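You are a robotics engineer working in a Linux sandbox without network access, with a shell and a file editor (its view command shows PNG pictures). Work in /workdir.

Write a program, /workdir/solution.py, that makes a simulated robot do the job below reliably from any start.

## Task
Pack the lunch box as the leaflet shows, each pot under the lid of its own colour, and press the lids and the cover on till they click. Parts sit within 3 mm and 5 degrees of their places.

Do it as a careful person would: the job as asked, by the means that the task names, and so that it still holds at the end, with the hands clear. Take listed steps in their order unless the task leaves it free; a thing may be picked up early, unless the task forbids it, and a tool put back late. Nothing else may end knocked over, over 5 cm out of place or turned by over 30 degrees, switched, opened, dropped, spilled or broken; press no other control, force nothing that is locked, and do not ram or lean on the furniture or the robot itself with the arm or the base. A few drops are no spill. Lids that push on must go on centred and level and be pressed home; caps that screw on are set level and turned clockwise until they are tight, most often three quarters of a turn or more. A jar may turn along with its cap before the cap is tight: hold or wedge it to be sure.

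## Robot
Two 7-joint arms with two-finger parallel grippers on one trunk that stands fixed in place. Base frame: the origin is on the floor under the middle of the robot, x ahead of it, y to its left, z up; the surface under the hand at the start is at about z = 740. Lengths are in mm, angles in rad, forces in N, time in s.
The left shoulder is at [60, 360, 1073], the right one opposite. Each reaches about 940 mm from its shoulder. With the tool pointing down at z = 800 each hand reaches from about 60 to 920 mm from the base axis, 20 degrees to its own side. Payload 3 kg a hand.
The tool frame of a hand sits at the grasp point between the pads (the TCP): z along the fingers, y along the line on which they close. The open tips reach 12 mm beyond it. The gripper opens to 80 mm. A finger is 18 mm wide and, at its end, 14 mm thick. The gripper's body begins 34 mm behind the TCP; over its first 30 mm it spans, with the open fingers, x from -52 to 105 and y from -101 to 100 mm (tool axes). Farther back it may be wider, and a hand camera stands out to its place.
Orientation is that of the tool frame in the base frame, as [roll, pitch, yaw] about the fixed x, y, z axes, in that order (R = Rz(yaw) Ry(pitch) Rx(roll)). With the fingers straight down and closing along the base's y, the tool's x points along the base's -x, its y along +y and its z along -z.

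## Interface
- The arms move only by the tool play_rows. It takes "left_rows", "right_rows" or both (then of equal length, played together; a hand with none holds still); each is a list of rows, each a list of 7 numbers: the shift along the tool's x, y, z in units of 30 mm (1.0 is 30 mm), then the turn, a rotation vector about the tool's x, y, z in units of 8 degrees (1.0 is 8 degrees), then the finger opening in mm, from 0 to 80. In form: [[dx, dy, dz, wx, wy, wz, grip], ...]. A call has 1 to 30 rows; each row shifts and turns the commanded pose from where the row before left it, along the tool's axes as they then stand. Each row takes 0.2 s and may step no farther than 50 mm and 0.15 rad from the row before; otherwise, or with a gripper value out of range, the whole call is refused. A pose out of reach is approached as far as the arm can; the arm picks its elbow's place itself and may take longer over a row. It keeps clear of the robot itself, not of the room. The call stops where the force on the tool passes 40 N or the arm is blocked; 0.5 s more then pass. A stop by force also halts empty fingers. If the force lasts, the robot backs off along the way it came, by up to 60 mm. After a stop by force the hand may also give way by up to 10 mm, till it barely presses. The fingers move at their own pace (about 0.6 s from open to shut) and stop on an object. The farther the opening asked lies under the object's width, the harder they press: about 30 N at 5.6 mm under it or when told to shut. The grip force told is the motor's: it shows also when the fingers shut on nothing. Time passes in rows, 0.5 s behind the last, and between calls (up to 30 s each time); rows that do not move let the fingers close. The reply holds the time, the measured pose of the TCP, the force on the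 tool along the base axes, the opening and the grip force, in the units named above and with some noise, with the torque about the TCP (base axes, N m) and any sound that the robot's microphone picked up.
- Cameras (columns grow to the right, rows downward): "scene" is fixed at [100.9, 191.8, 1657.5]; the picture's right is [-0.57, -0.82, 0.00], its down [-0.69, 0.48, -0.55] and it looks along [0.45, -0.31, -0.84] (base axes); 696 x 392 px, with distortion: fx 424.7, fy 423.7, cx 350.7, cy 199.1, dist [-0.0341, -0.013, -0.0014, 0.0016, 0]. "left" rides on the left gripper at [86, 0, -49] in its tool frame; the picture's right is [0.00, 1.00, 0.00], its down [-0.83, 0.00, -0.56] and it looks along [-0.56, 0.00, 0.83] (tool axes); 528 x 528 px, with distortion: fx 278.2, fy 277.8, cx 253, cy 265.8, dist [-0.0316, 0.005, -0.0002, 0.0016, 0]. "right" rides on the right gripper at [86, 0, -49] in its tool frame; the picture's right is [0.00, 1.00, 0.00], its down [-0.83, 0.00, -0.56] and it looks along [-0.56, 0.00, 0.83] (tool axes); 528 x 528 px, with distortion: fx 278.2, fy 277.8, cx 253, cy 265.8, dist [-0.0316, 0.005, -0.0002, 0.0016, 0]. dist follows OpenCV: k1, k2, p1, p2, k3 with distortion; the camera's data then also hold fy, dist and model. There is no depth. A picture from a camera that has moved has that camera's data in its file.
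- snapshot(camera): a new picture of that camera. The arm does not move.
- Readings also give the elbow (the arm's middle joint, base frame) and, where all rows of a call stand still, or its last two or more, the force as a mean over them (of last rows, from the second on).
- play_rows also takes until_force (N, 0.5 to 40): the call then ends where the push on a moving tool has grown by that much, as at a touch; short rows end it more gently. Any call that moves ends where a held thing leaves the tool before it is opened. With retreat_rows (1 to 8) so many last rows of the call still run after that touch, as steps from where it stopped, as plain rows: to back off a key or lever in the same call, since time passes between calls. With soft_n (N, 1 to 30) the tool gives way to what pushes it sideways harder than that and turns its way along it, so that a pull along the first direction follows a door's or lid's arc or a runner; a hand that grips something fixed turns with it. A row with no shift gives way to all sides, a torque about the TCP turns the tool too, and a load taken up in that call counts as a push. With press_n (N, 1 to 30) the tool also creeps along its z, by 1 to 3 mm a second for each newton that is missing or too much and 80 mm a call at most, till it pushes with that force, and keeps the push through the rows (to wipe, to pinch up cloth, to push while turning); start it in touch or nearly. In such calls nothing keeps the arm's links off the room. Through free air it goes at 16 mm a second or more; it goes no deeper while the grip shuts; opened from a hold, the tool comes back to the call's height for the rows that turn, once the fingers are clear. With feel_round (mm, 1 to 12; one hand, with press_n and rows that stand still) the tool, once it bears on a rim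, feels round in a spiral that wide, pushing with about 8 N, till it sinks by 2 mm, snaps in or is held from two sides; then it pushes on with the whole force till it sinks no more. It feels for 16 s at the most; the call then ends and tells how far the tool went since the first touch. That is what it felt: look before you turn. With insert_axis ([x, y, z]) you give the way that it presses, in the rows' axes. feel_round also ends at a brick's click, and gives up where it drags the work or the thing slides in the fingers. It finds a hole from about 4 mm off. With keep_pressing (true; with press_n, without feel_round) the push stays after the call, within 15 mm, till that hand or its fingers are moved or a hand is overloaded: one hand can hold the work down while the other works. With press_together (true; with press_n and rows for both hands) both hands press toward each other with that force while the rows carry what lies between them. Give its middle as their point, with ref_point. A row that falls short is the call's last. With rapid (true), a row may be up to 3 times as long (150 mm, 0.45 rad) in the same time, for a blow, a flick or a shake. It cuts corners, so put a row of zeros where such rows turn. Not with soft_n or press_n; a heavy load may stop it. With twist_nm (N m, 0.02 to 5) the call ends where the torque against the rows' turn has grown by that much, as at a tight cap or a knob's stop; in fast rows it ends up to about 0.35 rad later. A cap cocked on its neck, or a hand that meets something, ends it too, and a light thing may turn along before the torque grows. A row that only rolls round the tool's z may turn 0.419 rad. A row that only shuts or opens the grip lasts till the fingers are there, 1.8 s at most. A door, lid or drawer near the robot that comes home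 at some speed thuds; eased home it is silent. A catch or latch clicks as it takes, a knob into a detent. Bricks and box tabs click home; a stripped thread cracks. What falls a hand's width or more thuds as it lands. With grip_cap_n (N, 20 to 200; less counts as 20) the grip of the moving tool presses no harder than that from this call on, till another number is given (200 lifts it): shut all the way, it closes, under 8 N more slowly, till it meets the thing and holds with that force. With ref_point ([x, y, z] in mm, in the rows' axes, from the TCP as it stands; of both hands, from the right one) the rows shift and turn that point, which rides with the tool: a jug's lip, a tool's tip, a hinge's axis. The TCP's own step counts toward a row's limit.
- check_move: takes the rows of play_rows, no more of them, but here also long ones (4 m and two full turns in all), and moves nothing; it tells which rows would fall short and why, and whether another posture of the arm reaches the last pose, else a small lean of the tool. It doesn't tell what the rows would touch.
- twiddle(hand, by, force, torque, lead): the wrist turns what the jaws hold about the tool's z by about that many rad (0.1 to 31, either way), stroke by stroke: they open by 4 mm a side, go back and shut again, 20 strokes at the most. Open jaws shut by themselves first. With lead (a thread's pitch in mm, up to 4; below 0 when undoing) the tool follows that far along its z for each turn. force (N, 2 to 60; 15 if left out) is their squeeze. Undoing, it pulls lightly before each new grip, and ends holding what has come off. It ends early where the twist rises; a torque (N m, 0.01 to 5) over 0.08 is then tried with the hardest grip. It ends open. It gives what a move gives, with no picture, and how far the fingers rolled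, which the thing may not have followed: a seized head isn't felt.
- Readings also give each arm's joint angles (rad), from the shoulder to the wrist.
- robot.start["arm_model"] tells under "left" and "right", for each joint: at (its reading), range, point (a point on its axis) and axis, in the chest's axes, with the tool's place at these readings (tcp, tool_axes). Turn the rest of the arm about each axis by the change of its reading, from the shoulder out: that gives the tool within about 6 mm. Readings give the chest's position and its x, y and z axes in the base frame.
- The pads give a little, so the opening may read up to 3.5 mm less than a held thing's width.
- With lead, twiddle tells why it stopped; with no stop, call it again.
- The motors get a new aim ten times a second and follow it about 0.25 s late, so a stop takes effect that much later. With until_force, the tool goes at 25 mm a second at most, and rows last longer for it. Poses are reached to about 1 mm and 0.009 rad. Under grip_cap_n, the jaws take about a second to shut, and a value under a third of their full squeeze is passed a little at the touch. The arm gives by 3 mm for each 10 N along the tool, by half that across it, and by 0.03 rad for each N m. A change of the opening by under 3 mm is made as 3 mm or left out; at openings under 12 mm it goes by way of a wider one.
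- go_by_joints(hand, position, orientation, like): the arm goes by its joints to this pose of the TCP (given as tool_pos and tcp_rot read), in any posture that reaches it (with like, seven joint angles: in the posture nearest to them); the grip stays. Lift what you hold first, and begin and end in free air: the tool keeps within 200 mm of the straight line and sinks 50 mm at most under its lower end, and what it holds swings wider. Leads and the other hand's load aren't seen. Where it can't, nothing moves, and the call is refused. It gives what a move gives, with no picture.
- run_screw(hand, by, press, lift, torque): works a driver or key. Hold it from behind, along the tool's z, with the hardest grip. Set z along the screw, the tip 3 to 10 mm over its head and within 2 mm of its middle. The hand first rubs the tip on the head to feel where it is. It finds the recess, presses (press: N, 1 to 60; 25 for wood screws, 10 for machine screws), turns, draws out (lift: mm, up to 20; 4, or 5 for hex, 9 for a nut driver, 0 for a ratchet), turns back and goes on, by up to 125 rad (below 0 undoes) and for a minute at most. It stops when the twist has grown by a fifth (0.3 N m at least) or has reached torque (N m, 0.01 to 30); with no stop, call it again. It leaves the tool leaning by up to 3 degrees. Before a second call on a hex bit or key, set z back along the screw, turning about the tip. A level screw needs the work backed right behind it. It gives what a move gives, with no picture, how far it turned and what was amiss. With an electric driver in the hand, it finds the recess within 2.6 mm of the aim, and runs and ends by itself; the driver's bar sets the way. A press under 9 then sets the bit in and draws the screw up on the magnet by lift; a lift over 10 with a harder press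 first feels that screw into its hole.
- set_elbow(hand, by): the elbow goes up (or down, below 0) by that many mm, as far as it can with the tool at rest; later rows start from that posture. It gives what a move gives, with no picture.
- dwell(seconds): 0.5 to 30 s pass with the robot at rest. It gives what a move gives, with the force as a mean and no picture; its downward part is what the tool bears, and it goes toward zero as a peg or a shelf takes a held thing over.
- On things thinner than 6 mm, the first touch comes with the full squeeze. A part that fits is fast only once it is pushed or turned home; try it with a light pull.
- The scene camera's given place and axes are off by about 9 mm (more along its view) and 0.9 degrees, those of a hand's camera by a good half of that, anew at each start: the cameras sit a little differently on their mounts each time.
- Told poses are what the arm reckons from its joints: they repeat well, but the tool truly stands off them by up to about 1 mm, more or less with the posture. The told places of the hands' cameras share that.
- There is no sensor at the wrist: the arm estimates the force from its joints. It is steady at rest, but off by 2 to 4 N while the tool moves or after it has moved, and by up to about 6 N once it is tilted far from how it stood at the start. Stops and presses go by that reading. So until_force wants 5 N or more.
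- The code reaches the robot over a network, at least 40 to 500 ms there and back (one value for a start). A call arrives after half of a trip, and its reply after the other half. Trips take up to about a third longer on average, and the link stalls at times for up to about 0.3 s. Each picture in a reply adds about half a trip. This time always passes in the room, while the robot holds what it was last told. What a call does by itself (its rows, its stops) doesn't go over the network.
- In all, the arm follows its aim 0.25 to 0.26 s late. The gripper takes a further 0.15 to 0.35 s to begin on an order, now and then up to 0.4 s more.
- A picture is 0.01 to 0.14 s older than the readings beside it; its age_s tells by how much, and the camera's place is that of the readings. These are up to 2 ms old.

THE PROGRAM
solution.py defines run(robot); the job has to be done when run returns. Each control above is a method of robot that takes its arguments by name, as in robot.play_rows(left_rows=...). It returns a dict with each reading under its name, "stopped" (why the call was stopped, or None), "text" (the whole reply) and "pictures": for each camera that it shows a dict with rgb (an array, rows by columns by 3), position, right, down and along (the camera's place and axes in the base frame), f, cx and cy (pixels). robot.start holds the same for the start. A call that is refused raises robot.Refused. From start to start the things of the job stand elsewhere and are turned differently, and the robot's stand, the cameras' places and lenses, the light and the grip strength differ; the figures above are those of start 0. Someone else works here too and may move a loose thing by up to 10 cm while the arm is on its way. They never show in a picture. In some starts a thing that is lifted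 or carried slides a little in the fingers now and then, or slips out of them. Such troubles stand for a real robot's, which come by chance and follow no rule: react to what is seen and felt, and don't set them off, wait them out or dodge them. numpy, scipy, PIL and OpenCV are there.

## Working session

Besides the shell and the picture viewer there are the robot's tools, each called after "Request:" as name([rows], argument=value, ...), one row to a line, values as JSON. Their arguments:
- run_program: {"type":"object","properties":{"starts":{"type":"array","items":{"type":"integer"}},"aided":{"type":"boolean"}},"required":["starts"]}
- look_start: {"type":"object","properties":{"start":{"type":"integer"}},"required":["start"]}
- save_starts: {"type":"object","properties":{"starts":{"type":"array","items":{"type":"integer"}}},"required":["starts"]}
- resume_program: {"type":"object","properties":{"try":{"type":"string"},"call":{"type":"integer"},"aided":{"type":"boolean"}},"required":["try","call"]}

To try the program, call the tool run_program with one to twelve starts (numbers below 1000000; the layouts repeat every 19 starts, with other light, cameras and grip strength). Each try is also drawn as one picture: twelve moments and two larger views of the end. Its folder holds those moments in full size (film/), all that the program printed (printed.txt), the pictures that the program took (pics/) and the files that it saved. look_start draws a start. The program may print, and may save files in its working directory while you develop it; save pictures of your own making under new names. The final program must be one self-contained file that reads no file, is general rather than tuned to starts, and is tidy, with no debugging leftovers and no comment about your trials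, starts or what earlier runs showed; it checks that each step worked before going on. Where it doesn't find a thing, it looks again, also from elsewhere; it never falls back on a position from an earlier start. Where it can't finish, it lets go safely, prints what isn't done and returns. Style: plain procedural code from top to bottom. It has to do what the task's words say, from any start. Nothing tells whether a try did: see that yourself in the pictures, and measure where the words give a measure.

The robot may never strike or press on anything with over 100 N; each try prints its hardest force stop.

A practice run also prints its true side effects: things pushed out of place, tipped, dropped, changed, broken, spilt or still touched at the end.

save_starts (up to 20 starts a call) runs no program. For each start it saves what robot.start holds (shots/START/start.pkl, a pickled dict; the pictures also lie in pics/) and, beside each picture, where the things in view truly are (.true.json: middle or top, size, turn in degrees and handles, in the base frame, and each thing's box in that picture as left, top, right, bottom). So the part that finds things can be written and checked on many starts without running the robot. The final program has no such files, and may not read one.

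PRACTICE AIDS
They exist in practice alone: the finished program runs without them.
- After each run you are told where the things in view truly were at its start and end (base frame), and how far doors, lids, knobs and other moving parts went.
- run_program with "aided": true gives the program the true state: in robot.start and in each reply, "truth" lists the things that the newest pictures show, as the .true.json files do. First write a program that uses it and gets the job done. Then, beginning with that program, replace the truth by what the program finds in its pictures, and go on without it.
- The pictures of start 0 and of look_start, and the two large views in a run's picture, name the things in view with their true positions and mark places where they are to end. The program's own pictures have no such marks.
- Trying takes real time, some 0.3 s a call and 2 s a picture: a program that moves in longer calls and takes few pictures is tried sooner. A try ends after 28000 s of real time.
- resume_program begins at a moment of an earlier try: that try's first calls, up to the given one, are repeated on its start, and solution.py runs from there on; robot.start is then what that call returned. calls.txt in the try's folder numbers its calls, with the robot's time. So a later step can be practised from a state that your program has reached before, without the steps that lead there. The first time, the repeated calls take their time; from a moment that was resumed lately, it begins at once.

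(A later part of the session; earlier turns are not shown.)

```bash
cd /workdir && cat src/1_*.py src/2_*.py
```

```text
"""Pack the lunch box as its leaflet shows: dividers, pots, lids, ice pack, spoon, cover.

Lengths are in mm and angles in degrees.  A pose is a 4 x 4 matrix in the base frame.  A thing's own frame
sits in the middle of its underside, with x along its length.
"""
from contextlib import suppress
from functools import lru_cache
from itertools import product
from types import SimpleNamespace

import cv2
import numpy as np
from scipy.optimize import least_squares
from scipy.spatial import ConvexHull
from scipy.spatial.transform import Rotation

TABLE = 740.0
HANDS = ("right", "left")
OTHER = {"right": "left", "left": "right"}
SHOULDER = {"right": np.array([60.0, -360.0, 1073.0]), "left": np.array([60.0, 360.0, 1073.0])}
WRIST_TURN = {"right": (-108.0, 198.0), "left": (-198.0, 108.0)}   # hand's yaw against the arm's bearing
PARKED = {"right": (380.0, -600.0), "left": (380.0, 560.0)}
HIGH = 1020.0                                                       # above everything on the table
TIP, PALM = 12.0, -34.0                                             # along the tool, from the grasp point
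CAMERA = np.array([86.0, 0.0, -48.7])                               # nominal place in the tool frame
UP = np.array([0.0, 0.0, 1.0])
COLOURS = ("red", "yellow", "green", "blue")

W = SimpleNamespace()                                               # all that is known about robot and table


class Trouble(Exception):
    """A step that cannot be carried through."""


class Slipped(Exception):
    """The held thing has left the fingers."""


# ---------------------------------------------------------------- poses and solids

def frame(x=0.0, y=0.0, z=0.0, yaw=0.0, pitch=0.0, roll=0.0):
    T = np.eye(4)
    T[:3, :3] = Rotation.from_euler("xyz", [roll, pitch, yaw], degrees=True).as_matrix()
    T[:3, 3] = x, y, z
    return T


def hand_pose(x, y, z, yaw, lean=0.0):
    """Fingers down; the camera looks along the yaw, and a positive lean makes it look more steeply down."""
    return frame(x, y, z, yaw) @ frame(pitch=180.0 + lean)


def shifted(T, dx=0.0, dy=0.0, dz=0.0):
    return frame(dx, dy, dz) @ T


def at_height(T, z):
    return shifted(T, dz=z - T[2, 3])


def apply(T, points):
    return np.asarray(points, float) @ T[:3, :3].T + T[:3, 3]


def inverse(T):
    return np.linalg.inv(T)


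def wrap(angle, period=360.0):
    return (angle + period / 2) % period - period / 2


def heading(T):
    return np.degrees(np.arctan2(-T[0, 1], T[1, 1]))


def tilt(T):
    """How far a thing is from upright."""
    return np.degrees(np.arccos(np.clip(T[2, 2], -1, 1)))


def slant(T):
    """How far a tool is from pointing straight down."""
    return 180 - tilt(T)


def swung(T, axis, towards):
    """The pose, turned about its origin the shortest way till an axis points in a direction."""
    normal = np.cross(axis, towards)
    angle = np.arctan2(np.linalg.norm(normal), axis @ towards)
    turn = np.eye(4)
    turn[:3, :3] = Rotation.from_rotvec(normal / (np.linalg.norm(normal) + 1e-12) * angle).as_matrix()
    return frame(*T[:3, 3]) @ turn @ frame(*-T[:3, 3]) @ T


def plumb(T):
    return swung(T, T[:3, 2], -UP)


def gap(A, B):
    return np.linalg.norm(A[:2, 3] - B[:2, 3])


def solid(points):
    points = np.asarray(points, float)
    return SimpleNamespace(points=points, faces=np.unique(ConvexHull(points).equations.round(6), axis=0))


def block(xs, ys, zs):
    return solid([(x, y, z) for x in xs for y in ys for z in zs])


def rounded(length, width, radius, levels, x=0.0):
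    """A block with round corners; levels are pairs of a height and of how far the side is set in there."""
    points = []
    for z, inset in levels:
        for k, (sx, sy) in enumerate(((1, 1), (-1, 1), (-1, -1), (1, -1))):
            for a in np.radians(np.linspace(0, 90, 4) + 90 * k):
                r = max(radius - inset, 0.1)
                points.append((x + sx * (length / 2 - inset - r) + r * np.cos(a),
                               sy * (width / 2 - inset - r) + r * np.sin(a), z))
    return solid(points)


def turned(levels, x=0.0, stretch=1.0):
    """A round body; levels are pairs of a height and a radius."""
    angles = np.radians(np.arange(0, 360, 9))
    return solid([(x + stretch * r * np.cos(a), r * np.sin(a), z) for z, r in levels for a in angles])


# ---------------------------------------------------------------- the kit and the leaflet's plan

def part(colour, outline, size, seat=None, hold=None, fit=None, rest=0.0, period=180.0, body=None, marks=()):
    """outline: the solids of that colour; seat: the place in the box; rest: how high above the table it waits;
    period: the turn after which it looks the same (0 for round things); marks: what tells its way up."""
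    body = body or outline
    return SimpleNamespace(colour=colour, outline=outline, body=body, size=size, seat=seat, hold=hold, fit=fit,
                           rest=rest, period=period, marks=marks,
                           corners=np.concatenate([shape.points for shape in body]))


def hold(width, tips, slack, x=0.0):
    """The width between the pads, the height of their tips on the thing and how much they open to let it go."""
    return SimpleNamespace(width=width, tips=tips, slack=slack, x=x)


def way_in(entry, stop, short, play):
    """Heights in the box of a thing's underside: where it may first touch and where it is let go.
    short: how far above that it still counts as in; play: its room to the sides."""
    return SimpleNamespace(entry=entry, stop=stop, short=short, play=play)


def slot(z):
    """Lines across a divider's slot, each with the direction in which it faces."""
    return [(np.linspace((-9, 0, z + dz), (9, 0, z + dz), 24), (0, side, 0)) for dz in (-3, 0, 3) for side in (-1, 1)]


def hollow(z):
    """Lines across the edges of the ice pack's hollow."""
    return [(np.linspace((x, 0, z), (x, y, z), 24), (0, 0, 1)) for x in (-30, 0, 30) for y in (-20, 20)]


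def spokes(inner, outer, z, facing):
    """Lines across the food in a pot or the inner edge of a lid."""
    return [(apply(frame(yaw=turn), np.linspace((inner, 0, z), (outer, 0, z), 24)), (0, 0, facing))
            for turn in range(0, 360, 30)]


FLOOR, RIM, FLANGE, CROSS, PARTITION, POCKET = 4.0, 26.0, 17.5, -26.4, 38.9, 65.4
CELLS = {"red": (-59.4, 31.0), "yellow": (6.6, 31.0), "green": (-59.4, -31.0), "blue": (6.6, -31.0)}
HANDLE = rounded(70, 14, 2.5, [(41, 0), (55.2, 0), (57, 1.8)])
KIT = {
    "box": part("teal", [block((-97, 97), (-66.5, 66.5), (15.5, FLANGE)),
                         rounded(187, 126, 5, [(2, 2), (4, 0), (24.8, 0), (RIM, 1.2)])], (194, 133, RIM), period=360.0,
                body=[block((-93.5, 93.5), (60, 63), (0, RIM)), block((-93.5, 93.5), (-63, -60), (0, RIM)),
                      block((90.5, 93.5), (-63, 63), (0, RIM)), block((-93.5, -90.5), (-63, 63), (0, RIM)),
                      block((37.6, 40.2), (-63, 63), (0, RIM)), block((-92, 92), (-62, 62), (0, FLOOR - 1))]),
    "rack": part("wood", [block((-72, 72), (-34, 34), (0, 12))], (144, 68, 12)),
    "white divider": part("white", [block((-63.5, 63.5), (-2, 2), (0, 32))], (127, 4, 32), frame(CROSS, 0, FLOOR),
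                          hold(4, 18, 10), way_in(RIM, FLOOR, 12, 0.8), rest=4.0, marks=slot(25)),
    "orange divider": part("orange", [block((-59.5, 59.5), (-2, 2), (0, 32))], (119, 4, 32), frame(CROSS, 0, FLOOR, 90),
                           hold(4, 18, 10, x=15), way_in(36, FLOOR, 12, 0.8), rest=4.0, marks=slot(7)),
}
for _colour in COLOURS:
    KIT[_colour + " pot"] = part(_colour, [turned([(0, 23.3), (1.3, 24.5), (40, 24.5), (42, 23.0)])], (49, 49, 42),
                                 frame(*CELLS[_colour], FLOOR), hold(49, 33.5, 6), way_in(36, FLOOR, 12, 1.5),
                                 period=0.0, marks=spokes(0, 17, 41, 1))
for _colour in COLOURS:
    KIT[_colour + " lid"] = part(_colour, [turned([(0, 27.8), (11, 27.8), (12, 26.9)])], (55.5, 55.5, 12),
                                 frame(*CELLS[_colour], FLOOR + 33), hold(55.5, 2, 5), way_in(46, 40, 2.5, 1.2),
                                 period=0.0, marks=spokes(17, 25.5, 0, -1))
KIT["ice pack"] = part("ice", [rounded(116.4, 47.4, 4, [(0, 4), (1.2, 1.2), (4, 0), (30, 0), (32.8, 1.2), (34, 4)])],
                       (116, 47, 34), frame(POCKET, 0, FLOOR, 90), hold(47, 27, 3), way_in(RIM, 11, 6, 1.2),
                       marks=hollow(34))
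KIT["spoon"] = part("white", [rounded(66, 12, 2, [(0, 1.2), (1.2, 0), (10.8, 0), (12, 1.2)], x=-17),
                              turned([(2.5, 8), (5, 11.5), (10, 14.5)], x=31, stretch=1.3)], (100, 29, 12),
                    frame(POCKET, 0, FLOOR + 28, 90), hold(12, 6.5, 6, x=-3), way_in(38, 32, 4.5, 1.2), period=360.0)
KIT["cover"] = part("teal", [HANDLE], (194, 133, 57), frame(0, 0, FLANGE), hold(14, 44, 14), way_in(RIM, 21, 2.5, 1.0),
                    body=[HANDLE, block((-97, 97), (-66.5, 66.5), (0, 41))])
STEPS = [name for name, thing in KIT.items() if thing.hold]


def kind_of(name):
    return name.split()[-1]


def middle(name, T):
    """The middle of the coloured part of a thing."""
    points = np.concatenate([shape.points for shape in KIT[name].outline])
    return apply(T, (points.min(0) + points.max(0)) / 2)


def within(name, T, points):
    """Which of some points lie inside a thing at a pose."""
    points = apply(inverse(T), points)
    return np.any([(points @ shape.faces[:, :3].T + shape.faces[:, 3]).max(1) < 0.3 for shape in KIT[name].body], 0)


@lru_cache(None)
def filling(name):
    """Points that fill a thing."""
    ends = zip(KIT[name].corners.min(0) + 1, KIT[name].corners.max(0) - 1)
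    grid = np.array(list(product(*(np.linspace(low, high, int((high - low) / 6) + 2) for low, high in ends))))
    return grid[within(name, np.eye(4), grid)]


def lowest(name, T):
    return apply(T, KIT[name].corners)[:, 2].min()


def highest(name, T):
    return apply(T, KIT[name].corners)[:, 2].max()


def on_table(name, T):
    return shifted(T, dz=TABLE - lowest(name, T))
# ---------------------------------------------------------------- moving the arms

def measured(hand):
    """The tool's pose as last read, in the frame that the hand camera's places are told in."""
    T = np.eye(4)
    T[:3, :3] = Rotation.from_euler("xyz", W.reply[hand + "_tcp_rot"]).as_matrix()
    T[:3, 3] = W.reply[hand + "_tool_pos"] - W.reading_offset[hand]
    return T


def opening(hand):
    return W.reply[hand + "_gripper_width"]


def stretch(hand, T):
    """How far the wrist is from the shoulder with the tool at this pose; the arm is straight at 719."""
    flange = T[:3, 3] - 207 * T[:3, 2] - SHOULDER[hand]
    outward = flange - T[:3, 2] * (flange @ T[:3, 2])
    return np.linalg.norm(flange - 88 * outward / np.linalg.norm(outward))


def bearing(hand, T):
    x, y = T[:2, 3] - SHOULDER[hand][:2]
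    return np.degrees(np.arctan2(y, x))


def wrist_turn(hand, T):
    middle = np.mean(WRIST_TURN[hand])
    return middle + wrap(heading(T) - bearing(hand, T) - middle)


def in_reach(hand, T, longest=707.0):
    low, high = WRIST_TURN[hand]
    return 230 < stretch(hand, T) < longest and low + slant(T) / 3 < wrist_turn(hand, T) < high - slant(T) / 3


def drawn_in(hand, T, longest=698.0):
    """The pose, moved towards the shoulder as far as it takes to be within reach."""
    inward = SHOULDER[hand][:2] - T[:2, 3]
    while stretch(hand, T) > longest:
        T = shifted(T, *(inward / np.linalg.norm(inward)))
    return T


def between(hand, A, B, step=30.0):
    """Poses from A to B along a straight line; the hand turns the way round that its wrist allows."""
    yaw = wrist_turn(hand, plumb(B)) + bearing(hand, B) - wrist_turn(hand, plumb(A)) - bearing(hand, A)
    lean = Rotation.from_matrix((frame(yaw=yaw) @ A)[:3, :3].T @ B[:3, :3]).as_rotvec()
    turn = abs(np.radians(yaw)) + np.linalg.norm(lean)
    count = max(1, int(np.ceil(max(np.linalg.norm(B[:3, 3] - A[:3, 3]) / step, turn / 0.14))))
    longest = max(700.0, stretch(hand, A), stretch(hand, B)) + 2
    poses = []
    for t in np.arange(1, count + 1) / count:
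        T = frame(yaw=t * yaw) @ A
        T[:3, :3] = T[:3, :3] @ Rotation.from_rotvec(t * lean).as_matrix()
        T[:3, 3] = (1 - t) * A[:3, 3] + t * B[:3, 3]
        poses.append(drawn_in(hand, T, longest))
    return poses


def note_release():
    """Note that the held thing is out of the hand, and where it was last."""
    W.things[W.held.name], W.held = measured(W.held.hand) @ W.held.pose, None


def play(hand, poses, **options):
    """Lead the hand through the poses; tells whether it got through without a stop."""
    for first in range(0, len(poses), 30):
        rows = []
        for T in poses[first:first + 30]:
            step = inverse(W.aim[hand]) @ T
            turn = np.degrees(Rotation.from_matrix(step[:3, :3]).as_rotvec())
            rows.append([float(v) for v in (*(step[:3, 3] / 30), *(turn / 8), W.grip[hand])])
            W.aim[hand] = T
        W.reply = W.robot.play_rows(**{hand + "_rows": rows}, **options)
        W.snapped |= "snap" in W.reply["text"] or "click" in W.reply["text"]
        stopped = W.reply["stopped"] or np.linalg.norm(measured(hand)[:3, 3] - W.aim[hand][:3, 3]) > 12
        if stopped:
            W.aim[hand] = measured(hand)
        if W.held and (opening(W.held.hand) < W.held.width - 3.5 or "left the tool" in str(W.reply["stopped"])):
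            note_release()
            raise Slipped
        if stopped:
            return False
    return True


def move(hand, *targets, step=30.0, **options):
    poses = [W.aim[hand]]
    for T in targets:
        poses += between(hand, poses[-1], T, step)
    return play(hand, poses[1:] + poses[-1:], **options)


def lower(hand, z, force=7.0, step=3.0, along=UP):
    """Sink to a height, or till something bears the hand; tells whether it got there."""
    drop = measured(hand)[2, 3] - z
    drops = np.linspace(0, drop, max(1, int(np.ceil(drop / step))) + 1)[1:]
    return play(hand, [shifted(W.aim[hand], *-along * dz) for dz in drops], until_force=force)


def rise(hand, by, step=8.0):
    return move(hand, shifted(W.aim[hand], dz=by), step=step)


def line_up(hand, goal, within, point=np.eye(4), above=10.0):
    """Come down to a pose so that a point of the tool is off by no more than `within`; False at a touch.

    The joints stop a little off their aims each time, so the tool bobs up and down till it stops well.
    """
    aim, wanted = goal, goal @ point
    if not move(hand, shifted(aim, dz=above), step=8, until_force=8):
        return False
    for _ in range(10):
        if not play(hand, [shifted(aim, dz=dz) for dz in (4, 2, 0, 0)], until_force=8):
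            return False
        reached = measured(hand) @ point
        shift, turn = wanted[:2, 3] - reached[:2, 3], wrap(heading(wanted) - heading(reached))
        if np.linalg.norm(shift) < within and abs(turn) < 0.8 * within:
            break
        aim = frame(*(wanted[:2, 3] + 0.6 * shift), 0, 0.6 * turn) @ frame(*-wanted[:2, 3]) @ aim
    return True


def set_grip(hand, width):
    W.grip[hand] = float(np.clip(width, 0, 80))
    play(hand, [W.aim[hand]] * 3)


def park(hand):
    home = hand_pose(*PARKED[hand], HIGH, 0)
    if gap(W.aim[hand], home) > 20:
        move(hand, drawn_in(hand, at_height(W.aim[hand], HIGH)), home)


def take_turn(hand):
    """One arm works at a time; the other one waits out of the way."""
    W.hand = hand
    park(OTHER[hand])
```

```bash
cd /workdir && cat src/3_*.py
```

```text
# ---------------------------------------------------------------- pictures

def snapshot(hand):
    view = make_view(hand, W.robot.snapshot(camera=hand)["pictures"][hand], opening(hand))
    W.reading_offset[hand] += 0.5 * (measured(hand)[:3, 3] - view.tool[:3, 3])
    return view


def make_view(hand, picture, width):
    told = np.eye(4)
    u, _, v = np.linalg.svd(np.column_stack([picture["right"], picture["down"], picture["along"]]))
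    told[:3, :3], told[:3, 3] = u @ v, picture["position"]
    lens = np.array([[picture["f"], 0, picture["cx"]], [0, picture.get("fy", picture["f"]), picture["cy"]], [0, 0, 1]])
    return SimpleNamespace(hand=hand, told=told, lens=lens, dist=np.array(picture.get("dist", [0.0] * 5), float),
                           rgb=picture["rgb"], tool=told @ inverse(NOMINAL_MOUNT), opening=width)


NOMINAL_MOUNT = frame(*CAMERA, 90, 0, -34.2)


def camera(view, mount=None):
    return view.told @ (W.mount[view.hand] if mount is None else mount)


def project(view, points, mount=None):
    """Pixels of points; those that are not ahead of the camera land far outside the picture."""
    q = apply(inverse(camera(view, mount)), points)
    depth = np.maximum(q[..., 2], 0.6 * np.hypot(q[..., 0], q[..., 1]) + 1e-6)
    x, y = q[..., 0] / depth, q[..., 1] / depth
    k1, k2, p1, p2, k3 = view.dist
    r = x * x + y * y
    g = 1 + r * (k1 + r * (k2 + r * k3))
    return np.stack([view.lens[0, 0] * (x * g + 2 * p1 * x * y + p2 * (r + 2 * x * x)) + view.lens[0, 2],
                     view.lens[1, 1] * (y * g + p1 * (r + 2 * y * y) + 2 * p2 * x * y) + view.lens[1, 2]], -1)


def on_plane(view, pixels, z):
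    flat = cv2.undistortPoints(np.array(pixels, float).reshape(-1, 1, 2), view.lens, view.dist)[:, 0]
    eye = camera(view)
    rays = np.column_stack([flat, np.ones(len(flat))]) @ eye[:3, :3].T
    return eye[:3, 3] + rays * ((z - eye[2, 3]) / np.minimum(rays[:, 2], -0.05))[:, None]


def square(size):
    return np.ones((size, size), np.uint8)


def band(x, low, high, soft):
    return np.clip(np.minimum(x - low, high - x) / soft + 0.5, 0, 1)


HUES = {"teal": (155, 31, 20, 0.1), "ice": (194, 18, 12, 0.12), "blue": (232, 26, 8, 0.22),   # hue, its spread and
        "green": (102, 32, 16, 0.4), "red": (0, 17, 8, 0.4), "yellow": (46, 13, 4, 0.63),     # blur, least saturation
        "orange": (20, 10, 4, 0.66)}


def likeness(view, rgb, colour):
    """How well pixels match a colour, from 0 to 1: one answer for each way in which that colour may show."""
    balanced = rgb.astype(np.float32) * W.balance[view.hand] / 255
    h, s, v = np.moveaxis(cv2.cvtColor(balanced, cv2.COLOR_RGB2HSV), -1, 0)
    pale = band(s, -1, 0.32, 0.1)
    if colour in ("white", "table"):
        wood = band(h, 24, 46, 2) * band(s, 0.36, 0.66, 0.02)
        mat = band(h, 60, 94, 6) * band(s, 0.17, 0.36, 0.04)
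        return [pale * (1 - mat) * band(v, 0.4, 9, 0.1) if colour == "white" else np.maximum(wood, mat) * (v > 0.15)]
    usual, spread, soft, faint = HUES[colour]
    hue = band(wrap(h - usual), -spread, spread, soft)
    if colour == "yellow":                                           # in glare it pales, but towards lemon
        s = s + 0.012 * (h - 44)
    pure = hue * band(s, faint, 9, 0.1)
    if colour in ("yellow", "orange"):
        return [match * band(v, 0.14, 9, 0.06) for match in (pure, hue * band(s, faint - 0.12, 9, 0.1))]
    return [pure, np.maximum(hue, pale)] if colour in ("ice", "blue") else [pure]   # the wood's glow turns blue grey


def white_balance(views):
    """Gains that give the table's wood its usual hue."""
    pixels = np.concatenate([view.rgb[:330:4, ::4].reshape(-1, 3) for view in views]).astype(np.float32)
    h, s, _ = cv2.cvtColor(pixels[None] / 255, cv2.COLOR_RGB2HSV)[0].T
    wood = pixels[(h > 20) & (h < 50) & (s > 0.28) & (s < 0.65)]
    return np.array([1.225, 1.0, 0.662], np.float32) / np.median(wood / wood[:, 1:2], axis=0)


def sample(image, pixels):
    pixels = pixels.astype(np.float32)
    return cv2.remap(image, pixels[..., 0], pixels[..., 1], cv2.INTER_LINEAR)


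def in_picture(view, pixels):
    rows, columns = view.rgb.shape[:2]
    return (pixels > 5).all(-1) & (pixels[..., 0] < columns - 6) & (pixels[..., 1] < rows - 50)


# ---------------------------------------------------------------- fitting the outlines of things

def fingers(width, margin=1.5):
    """The fingers as solids in the tool frame."""
    solids = []
    for side in (1, -1):
        sections = ((TIP + margin, 0, 14), (-6, 0, 14), (-36, 0, 28))
        for pair in (sections[:2], sections[1:]):
            solids.append(solid([(x * (10 + margin), side * (width / 2 + y), z) for z, inner, outer in pair
                                 for x in (-1, 1) for y in (inner - margin, outer + margin)]))
    return solids


def crosses(eye, points, T, shape, far):
    """Whether the sight line to each point meets a convex solid before the share `far` of its length."""
    back = inverse(T)
    eye = apply(back, eye)
    start = shape.faces[:, :3] @ eye + shape.faces[:, 3]
    slope = (apply(back, points) - eye) @ shape.faces[:, :3].T
    t = -start / np.where(abs(slope) < 1e-9, 1e-9, slope)
    enter = np.where(slope < 0, t, 0).max(1)
    return enter < np.minimum(np.where(slope >= 0, t, np.inf).min(1), far)


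def hidden(view, points, ignore=()):
    """Whether points lie behind the fingers or behind other things."""
    eye = camera(view)[:3, 3]
    screens = [(view.tool, shape) for shape in fingers(view.opening)]
    for name, T in W.things.items():
        if name not in ignore:
            screens += [(T, shape) for shape in KIT[name].body]
    if W.held and W.held.hand == view.hand and W.held.name not in ignore:
        screens += [(view.tool @ W.held.pose, shape) for shape in KIT[W.held.name].body]
    return np.any([crosses(eye, points, T, shape, 0.99) for T, shape in screens], axis=0)


def outline(view, name, T, spacing=3.0):
    """Points on the visible outline of a thing, in its own frame, and the way the outline runs there."""
    eye = camera(view)
    shapes = KIT[name].outline
    alike = [(W.things[other], shape) for other in W.packed for shape in KIT[other].outline
             if other != name and KIT[other].colour == KIT[name].colour]
    points, runs = [np.zeros((0, 3))], [np.zeros((0, 3))]
    for shape in shapes:
        q = apply(inverse(eye) @ T, shape.points)
        if q[:, 2].min() < 10:
            continue
        flat = view.lens[0, 0] * q[:, :2] / q[:, 2:]
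        a = cv2.convexHull(flat.astype(np.float32), returnPoints=False)[:, 0]
        b = np.roll(a, -1)
        ends = np.concatenate([[0], np.cumsum(np.linalg.norm(flat[b] - flat[a], axis=1))])
        along = np.arange(spacing / 2, min(ends[-1], 6000), spacing)
        k = np.searchsorted(ends, along) - 1
        t = (along - ends[k]) / (ends[k + 1] - ends[k])
        t = t * q[a[k], 2] / (t * q[a[k], 2] + (1 - t) * q[b[k], 2])
        run = shape.points[b[k]] - shape.points[a[k]]
        p = shape.points[a[k]] + run * t[:, None]
        keep = in_picture(view, project(view, apply(T, p)))
        if name in W.packed and name.endswith("pot"):                # its foot is lost in the dark of the box
            keep &= p[:, 2] > 30
        if KIT[name].rest and tilt(T) < 5:                           # and so is a divider's, there or in the rack
            keep &= apply(T, p)[:, 2] > TABLE + 16
        for pose, other in [(T, other) for other in shapes if other is not shape] + alike:
            keep &= ~crosses(eye[:3, 3], apply(T, p), pose, other, np.inf)
        points.append(p[keep])
        runs.append((run / np.linalg.norm(run, axis=1)[:, None])[keep])
    points, runs = np.concatenate(points), np.concatenate(runs)
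    keep = ~hidden(view, apply(T, points), ignore=(name, name.replace("lid", "pot")))
    return points[keep], runs[keep]


def find_edges(view, name, T, reach):
    """Search across the expected outline for the place where the thing's colour ends."""
    points, runs = outline(view, name, T)
    edges = SimpleNamespace(view=view, expected=len(points), points=points, pixels=np.zeros((0, 2)),
                            normals=np.zeros((0, 2)))
    if not len(points):
        return edges
    pixels = project(view, apply(T, points))
    tangents = project(view, apply(T, points + 0.01 * runs)) - pixels
    tangents /= np.linalg.norm(tangents, axis=1)[:, None] + 1e-12
    normals = np.column_stack([tangents[:, 1], -tangents[:, 0]])
    offsets = np.arange(-reach - 4, reach + 4.1, 0.5)
    image = view.rgb.astype(np.float32)
    profile = np.mean([sample(image, (pixels + k * tangents)[:, None] + normals[:, None] * offsets[:, None])
                       for k in (-1, 0, 1)], axis=0)
    drop = np.max([np.maximum(match[:, :-10], match[:, 3:-7]) - np.minimum(match[:, 10:], match[:, 7:-3])
                   for match in likeness(view, profile, KIT[name].colour)], axis=0)
    drop = np.pad(drop, ((0, 0), (5, 5)))
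    slope = np.pad(np.linalg.norm(profile[:, 2:] - profile[:, :-2], axis=2), ((0, 0), (1, 1)))
    peak = (slope >= np.roll(slope, 1, 1)) & (slope > np.roll(slope, -1, 1)) & (abs(offsets) <= reach)
    merit = peak * (drop > 0.4) * (slope > 5) * drop * np.sqrt(slope) * np.exp(-0.5 * (offsets / reach) ** 2)
    found = merit.max(1) > 0
    best = merit.argmax(1)[found]
    before, top, after = (slope[found][np.arange(len(best)), best + k] for k in (-1, 0, 1))
    offset = offsets[best] + 0.25 * (before - after) / np.minimum(before - 2 * top + after, -1e-6)
    edges.points, edges.normals = points[found], normals[found]
    edges.pixels = pixels[found] + normals[found] * offset[:, None]
    return edges


def misfit(edges, T, mount=None):
    return ((project(edges.view, apply(T, edges.points), mount) - edges.pixels) * edges.normals).sum(1)


def support(views, name, T, tolerance=1.5):
    """The share of the expected outline that the pictures show, and the number of points expected."""
    shown = expected = 0
    for view in views:
        limit = tolerance * max(1.0, 140 / np.linalg.norm(middle(name, T) - camera(view)[:3, 3]))
        edges = find_edges(view, name, T, limit + 1)
        shown, expected = shown + (abs(misfit(edges, T)) < limit).sum(), expected + edges.expected
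    return shown / max(expected, 1), expected


def belief(views, name, T):
    """How well the pictures bear out a pose; a few points count for less than many, and an occupied place for none."""
    points = apply(T, filling(name))
    if any(within(other, pose, points).mean() > 0.4 for other, pose in W.things.items()
           if other != name and other not in W.packed):
        return 0.0
    share, expected = support(views, name, T, 2.0)
    return share * expected / (expected + 60)


SLIDING, FLOATING = ("x", "y", "yaw"), ("x", "y", "z", "yaw", "pitch", "roll")


def fit(views, name, T, reaches=(12, 6, 3, 2), free=SLIDING, about=None):
    """Move a pose, in the ways that are free, till the thing's outline lies on the edges in the pictures."""
    free = [way for way in free if way != "yaw" or KIT[name].period or tilt(T) > 5]
    for reach in reaches:
        found = [find_edges(view, name, T, reach) for view in views]
        pivot = frame(*middle(name, T)) if about is None else about
        if sum(len(edges.points) for edges in found) < 12:
            break

        def moved(x):
            return pivot @ frame(**dict(zip(free, x))) @ inverse(pivot) @ T

        def errors(x):
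            pose = moved(x)
            return np.concatenate([misfit(edges, pose) + x[-1] for edges in found] + [0.1 * x[:-1], 4 * x[-1:]])

        T = moved(least_squares(errors, np.zeros(len(free) + 1), loss="cauchy", f_scale=reach / 4, xtol=1e-3,
                                ftol=1e-4).x)
    return T


# ---------------------------------------------------------------- finding things

def paint(image, spots, value):
    cv2.fillConvexPoly(image, cv2.convexHull(np.round(spots).astype(np.int32)), float(value))


def patches(view, name):
    """The borders of the patches of a thing's colour, with and without other things of that colour."""
    known, borders = np.zeros(view.rgb.shape[:2], np.uint8), {}
    for other, T in W.things.items():
        if other != name and KIT[other].colour == KIT[name].colour:
            paint(known, project(view, apply(T, KIT[other].corners)), 1)
    for match in likeness(view, view.rgb, KIT[name].colour):
        for mask in (match > 0.5, (match > 0.5) & (cv2.dilate(known, square(5)) == 0)):
            mask = cv2.morphologyEx(mask.astype(np.uint8), cv2.MORPH_CLOSE, square(5))
            for border in cv2.findContours(mask, cv2.RETR_LIST, cv2.CHAIN_APPROX_SIMPLE)[0]:
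                if cv2.arcLength(border, True) > 50:
                    borders[tuple(np.array(cv2.boundingRect(border)) // 3)] = border[:, 0].astype(float)
    return list(borders.values())


def footprint(view, border, level):
    """The middle, length, width and turn of a patch that lies at some height."""
    (x, y), (a, b), yaw = cv2.minAreaRect(on_plane(view, border, level)[:, :2].astype(np.float32))
    return (x, y, a, b, yaw) if a > b else (x, y, b, a, yaw + 90)


def extent(name):
    return np.ptp(np.concatenate([shape.points for shape in KIT[name].outline]), axis=0)


def guesses(view, name):
    """Rough upright poses from the patches that have about the thing's size."""
    (length, width, height), z = extent(name), TABLE + KIT[name].rest
    for border in patches(view, name):
        x, y, a, b, yaw = footprint(view, border, middle(name, frame(z=z))[2])
        if 0.7 * length < a < 1.15 * length + 1.5 * height and 0.6 * width < b < 1.15 * width + 1.5 * height:
            for flip in ((0, 180) if name == "spoon" else (0,)):
                yield frame(x, y, z, yaw + flip)


def detect(views, name):
    """The pose of a thing upright on the table that the pictures bear out best, or None."""
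    found, period = [], KIT[name].period or 1
    for view in views:
        for T in guesses(view, name):
            if not any(gap(T, old) < 5 and abs(wrap(heading(T) - heading(old), period)) < 5 for old in found):
                T = fit([view], name, T, (12, 6, 3))
                if support([view], name, T)[0] > 0.45:
                    found.append(fit(views, name, T, (5, 3)))
    best = max(found, key=lambda T: belief(views, name, T), default=None)
    return best if found and belief(views, name, best) > 0.36 else None


# ---------------------------------------------------------------- finding things that have fallen

COMPASS = np.array([(np.cos(a), np.sin(a)) for a in np.radians(range(0, 360, 30))]).T


def sightings(views, name):
    """Sets of patches, one to a picture, whose sight lines meet, each with the point where they do."""
    size, found = np.linalg.norm(extent(name)), {}
    borders = [[border for border in patches(view, name)
                if 0.4 * size < footprint(view, border, TABLE + 25)[2] < 1.5 * size] for view in views]
    showing = [(view, seen, np.array([(border.min(0) + border.max(0)) / 2 for border in seen]))
               for view, seen in zip(views, borders) if seen]
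    for view, _, centres in showing:
        for centre in centres:
            line = np.concatenate([on_plane(view, centre, TABLE + z) for z in range(0, 100, 4)])
            misses = [np.linalg.norm(project(other, line)[:, None] - others, axis=2) for other, _, others in showing]
            k = np.argmin(sum(np.minimum(miss.min(1), 25) for miss in misses))
            picks = tuple((i, miss[k].argmin()) for i, miss in enumerate(misses) if miss[k].min() < 25)
            if len(picks) > 1:
                found[picks] = line[k], [(showing[i][0], showing[i][1][j]) for i, j in picks]
    return sorted(found.values(), key=lambda sighting: -len(sighting[1]))[:10]


def fallen_guesses(views, name):
    """Rough poses, any way up, in which the thing would fill its patches."""
    points, centred = np.concatenate([shape.points for shape in KIT[name].outline]), frame(*-middle(name, np.eye(4)))
    for point, patch_set in sightings(views, name):
        def errors(x, turn):
            placed = apply(frame(*(point + x[:3]), *x[3:]) @ turn, points)
            return np.concatenate([(project(view, placed) @ COMPASS).max(0) - (border @ COMPASS).max(0)
                                   for view, border in patch_set] + [0.02 * x])

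        found = []
        for roll in {"cover": (0,), "spoon": (0, 90, 180, -90)}.get(name, (0, 45, 90, -45)):
            turn = min((frame(yaw=yaw, roll=roll) @ centred for yaw in range(0, 360, 15)),
                       key=lambda turn: abs(errors(np.zeros(6), turn)).sum())
            x = least_squares(errors, np.zeros(6), args=(turn,), loss="soft_l1", max_nfev=25).x
            found.append((abs(errors(x, turn)).mean(), frame(*(point + x[:3]), *x[3:]) @ turn))
        least, kept = min(error for error, _ in found), []
        for error, T in found:
            if error < 2 * least + 1 and all(np.linalg.norm((T - old)[:3, 2]) > 0.2 for old in kept):
                kept.append(T)
        yield from kept


def settled(views, name, T):
    """The pose made square where it nearly is, and laid on the table where it nearly lies on it."""
    axis = max((sign * T[:3, k] for k in range(3) for sign in (1, -1)), key=lambda axis: axis[2])
    if axis[2] > np.cos(np.radians(4)):
        level = swung(T, axis, UP)
        T = shifted(level, *(middle(name, T) - middle(name, level)))
    return fit(views, name, on_table(name, T), (4, 2)) if lowest(name, T) < TABLE + 2.5 else T


def locate(views, name, hints=()):
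    """The pose of a thing that may lie anyhow, or None; standing as usual has the benefit of the doubt."""
    fitted = [fit(views, name, T, (10, 5, 3, 2), FLOATING) for T in (*hints, *fallen_guesses(views, name))]
    rated = [(belief(views, name, T), T) for T in fitted if TABLE - 8 < lowest(name, T) < TABLE + 80]
    rating, best = max(rated, key=lambda entry: entry[0], default=(0.0, None))
    upright = detect(views, name)
    if upright is not None and belief(views, name, upright) > rating - 0.08:
        return upright
    return settled(views, name, best) if rating > 0.36 else None


def mark_contrasts(views, name, T):
    """How much the colour varies along each of a thing's marks that a picture would show."""
    contrasts = []
    for view in views:
        image = cv2.GaussianBlur(view.rgb.astype(np.float32), (3, 3), 0)
        for line, facing in KIT[name].marks:
            points = apply(T, line)
            sight, pixels = camera(view)[:3, 3] - points[0], project(view, points)
            if (T[:3, :3] @ facing @ sight > 0.5 * np.linalg.norm(sight) and in_picture(view, pixels).all()
                    and not hidden(view, points, ignore=(name,)).any()):
                shades = sample(image, pixels[None])[0]
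                contrasts.append(np.linalg.norm(np.ptp(shades, axis=0)) / (np.linalg.norm(shades.max(0)) + 15))
    return np.array(contrasts)


def right_way_up(views, name, T):
    """Of the two poses with the same outline, the one whose marks the pictures show."""
    poses = sorted((T, T @ frame(z=2 * middle(name, np.eye(4))[2], roll=180)), key=tilt)
    return max(poses, key=lambda pose: (np.minimum(mark_contrasts(views, name, pose), 0.25) - 0.11).sum())


# ---------------------------------------------------------------- calibrating the hand cameras

def find_box(views):
    """The box as the best single picture shows it; a free height takes up the camera's error."""
    poses = [(view, fit([view], "box", T, (14, 8, 4, 2), FLOATING)) for view in views for T in guesses(view, "box")]
    rating, T = max(((belief([view], "box", T), T) for view, T in poses), key=lambda entry: entry[0], default=(0, None))
    return frame(*T[:2, 3], TABLE, heading(T)) if rating > 0.45 else None


def box_way_round(views, T):
    """Of the two ways the box may lie, the one that has its partition where the pictures show it."""
    def contrast(pose):
        total = 0.0
        for view in views:
            lines = np.array([[(PARTITION + dx, y, RIM) for y in range(-50, 51, 5)] for dx in (-3.5, 0, 3.5)])
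            pixels = project(view, apply(pose, lines))
            if in_picture(view, pixels).all():
                before, top, after = np.median(sample(view.rgb, pixels)[..., 1], axis=1)
                total += abs(top - before) + abs(top - after)
        return total
    return max((T, T @ frame(yaw=180)), key=contrast)


def fit_mount(hand, found, T, scale, turning):
    """Fit the camera's seat on the hand, its shift alone or its turn too, together with the box's pose."""
    def changed(x):
        return W.mount[hand] @ frame(*x[:3], *(turning * x[3:6])), T @ frame(x[6], x[7], turning * x[8], x[9])

    def errors(x):
        mount, pose = changed(x)
        return np.concatenate([misfit(edges, pose, mount) + x[10] for edges in found]
                              + [0.1 * x[:3], x[3:6], 4 * x[8:9], 4 * x[10:]])

    x = least_squares(errors, np.zeros(11), loss="soft_l1", f_scale=scale, xtol=1e-4, ftol=1e-5).x
    W.mount[hand], pose = changed(x)
    return pose


def calibrate(hand, far, close, box):
    """Calibrate a hand camera on the box; tells whether the close views agree.

    The last word on the camera's place goes to the views with the fingers straight down, as they are at work.
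    """
    W.mount[hand] = np.eye(4)
    loose = [find_edges(view, "box", fit([view], "box", box, (26, 14, 6), FLOATING), 4) for view in close]
    box = fit_mount(hand, loose, box, 2.0, turning=True)
    for reach in (8, 4, 2, 2):
        box = fit_mount(hand, [find_edges(view, "box", box, reach) for view in far + close], box, reach / 6, True)
    box = at_height(box, TABLE)
    for reach in (3, 2):
        found = [find_edges(view, "box", box, reach) for view in close if slant(view.tool) < 5]
        box = fit_mount(hand, found, box, reach / 6, turning=False)
    W.things["box"] = box
    return all(support([view], "box", box, 2.5)[0] > 0.6 for view in close)
```

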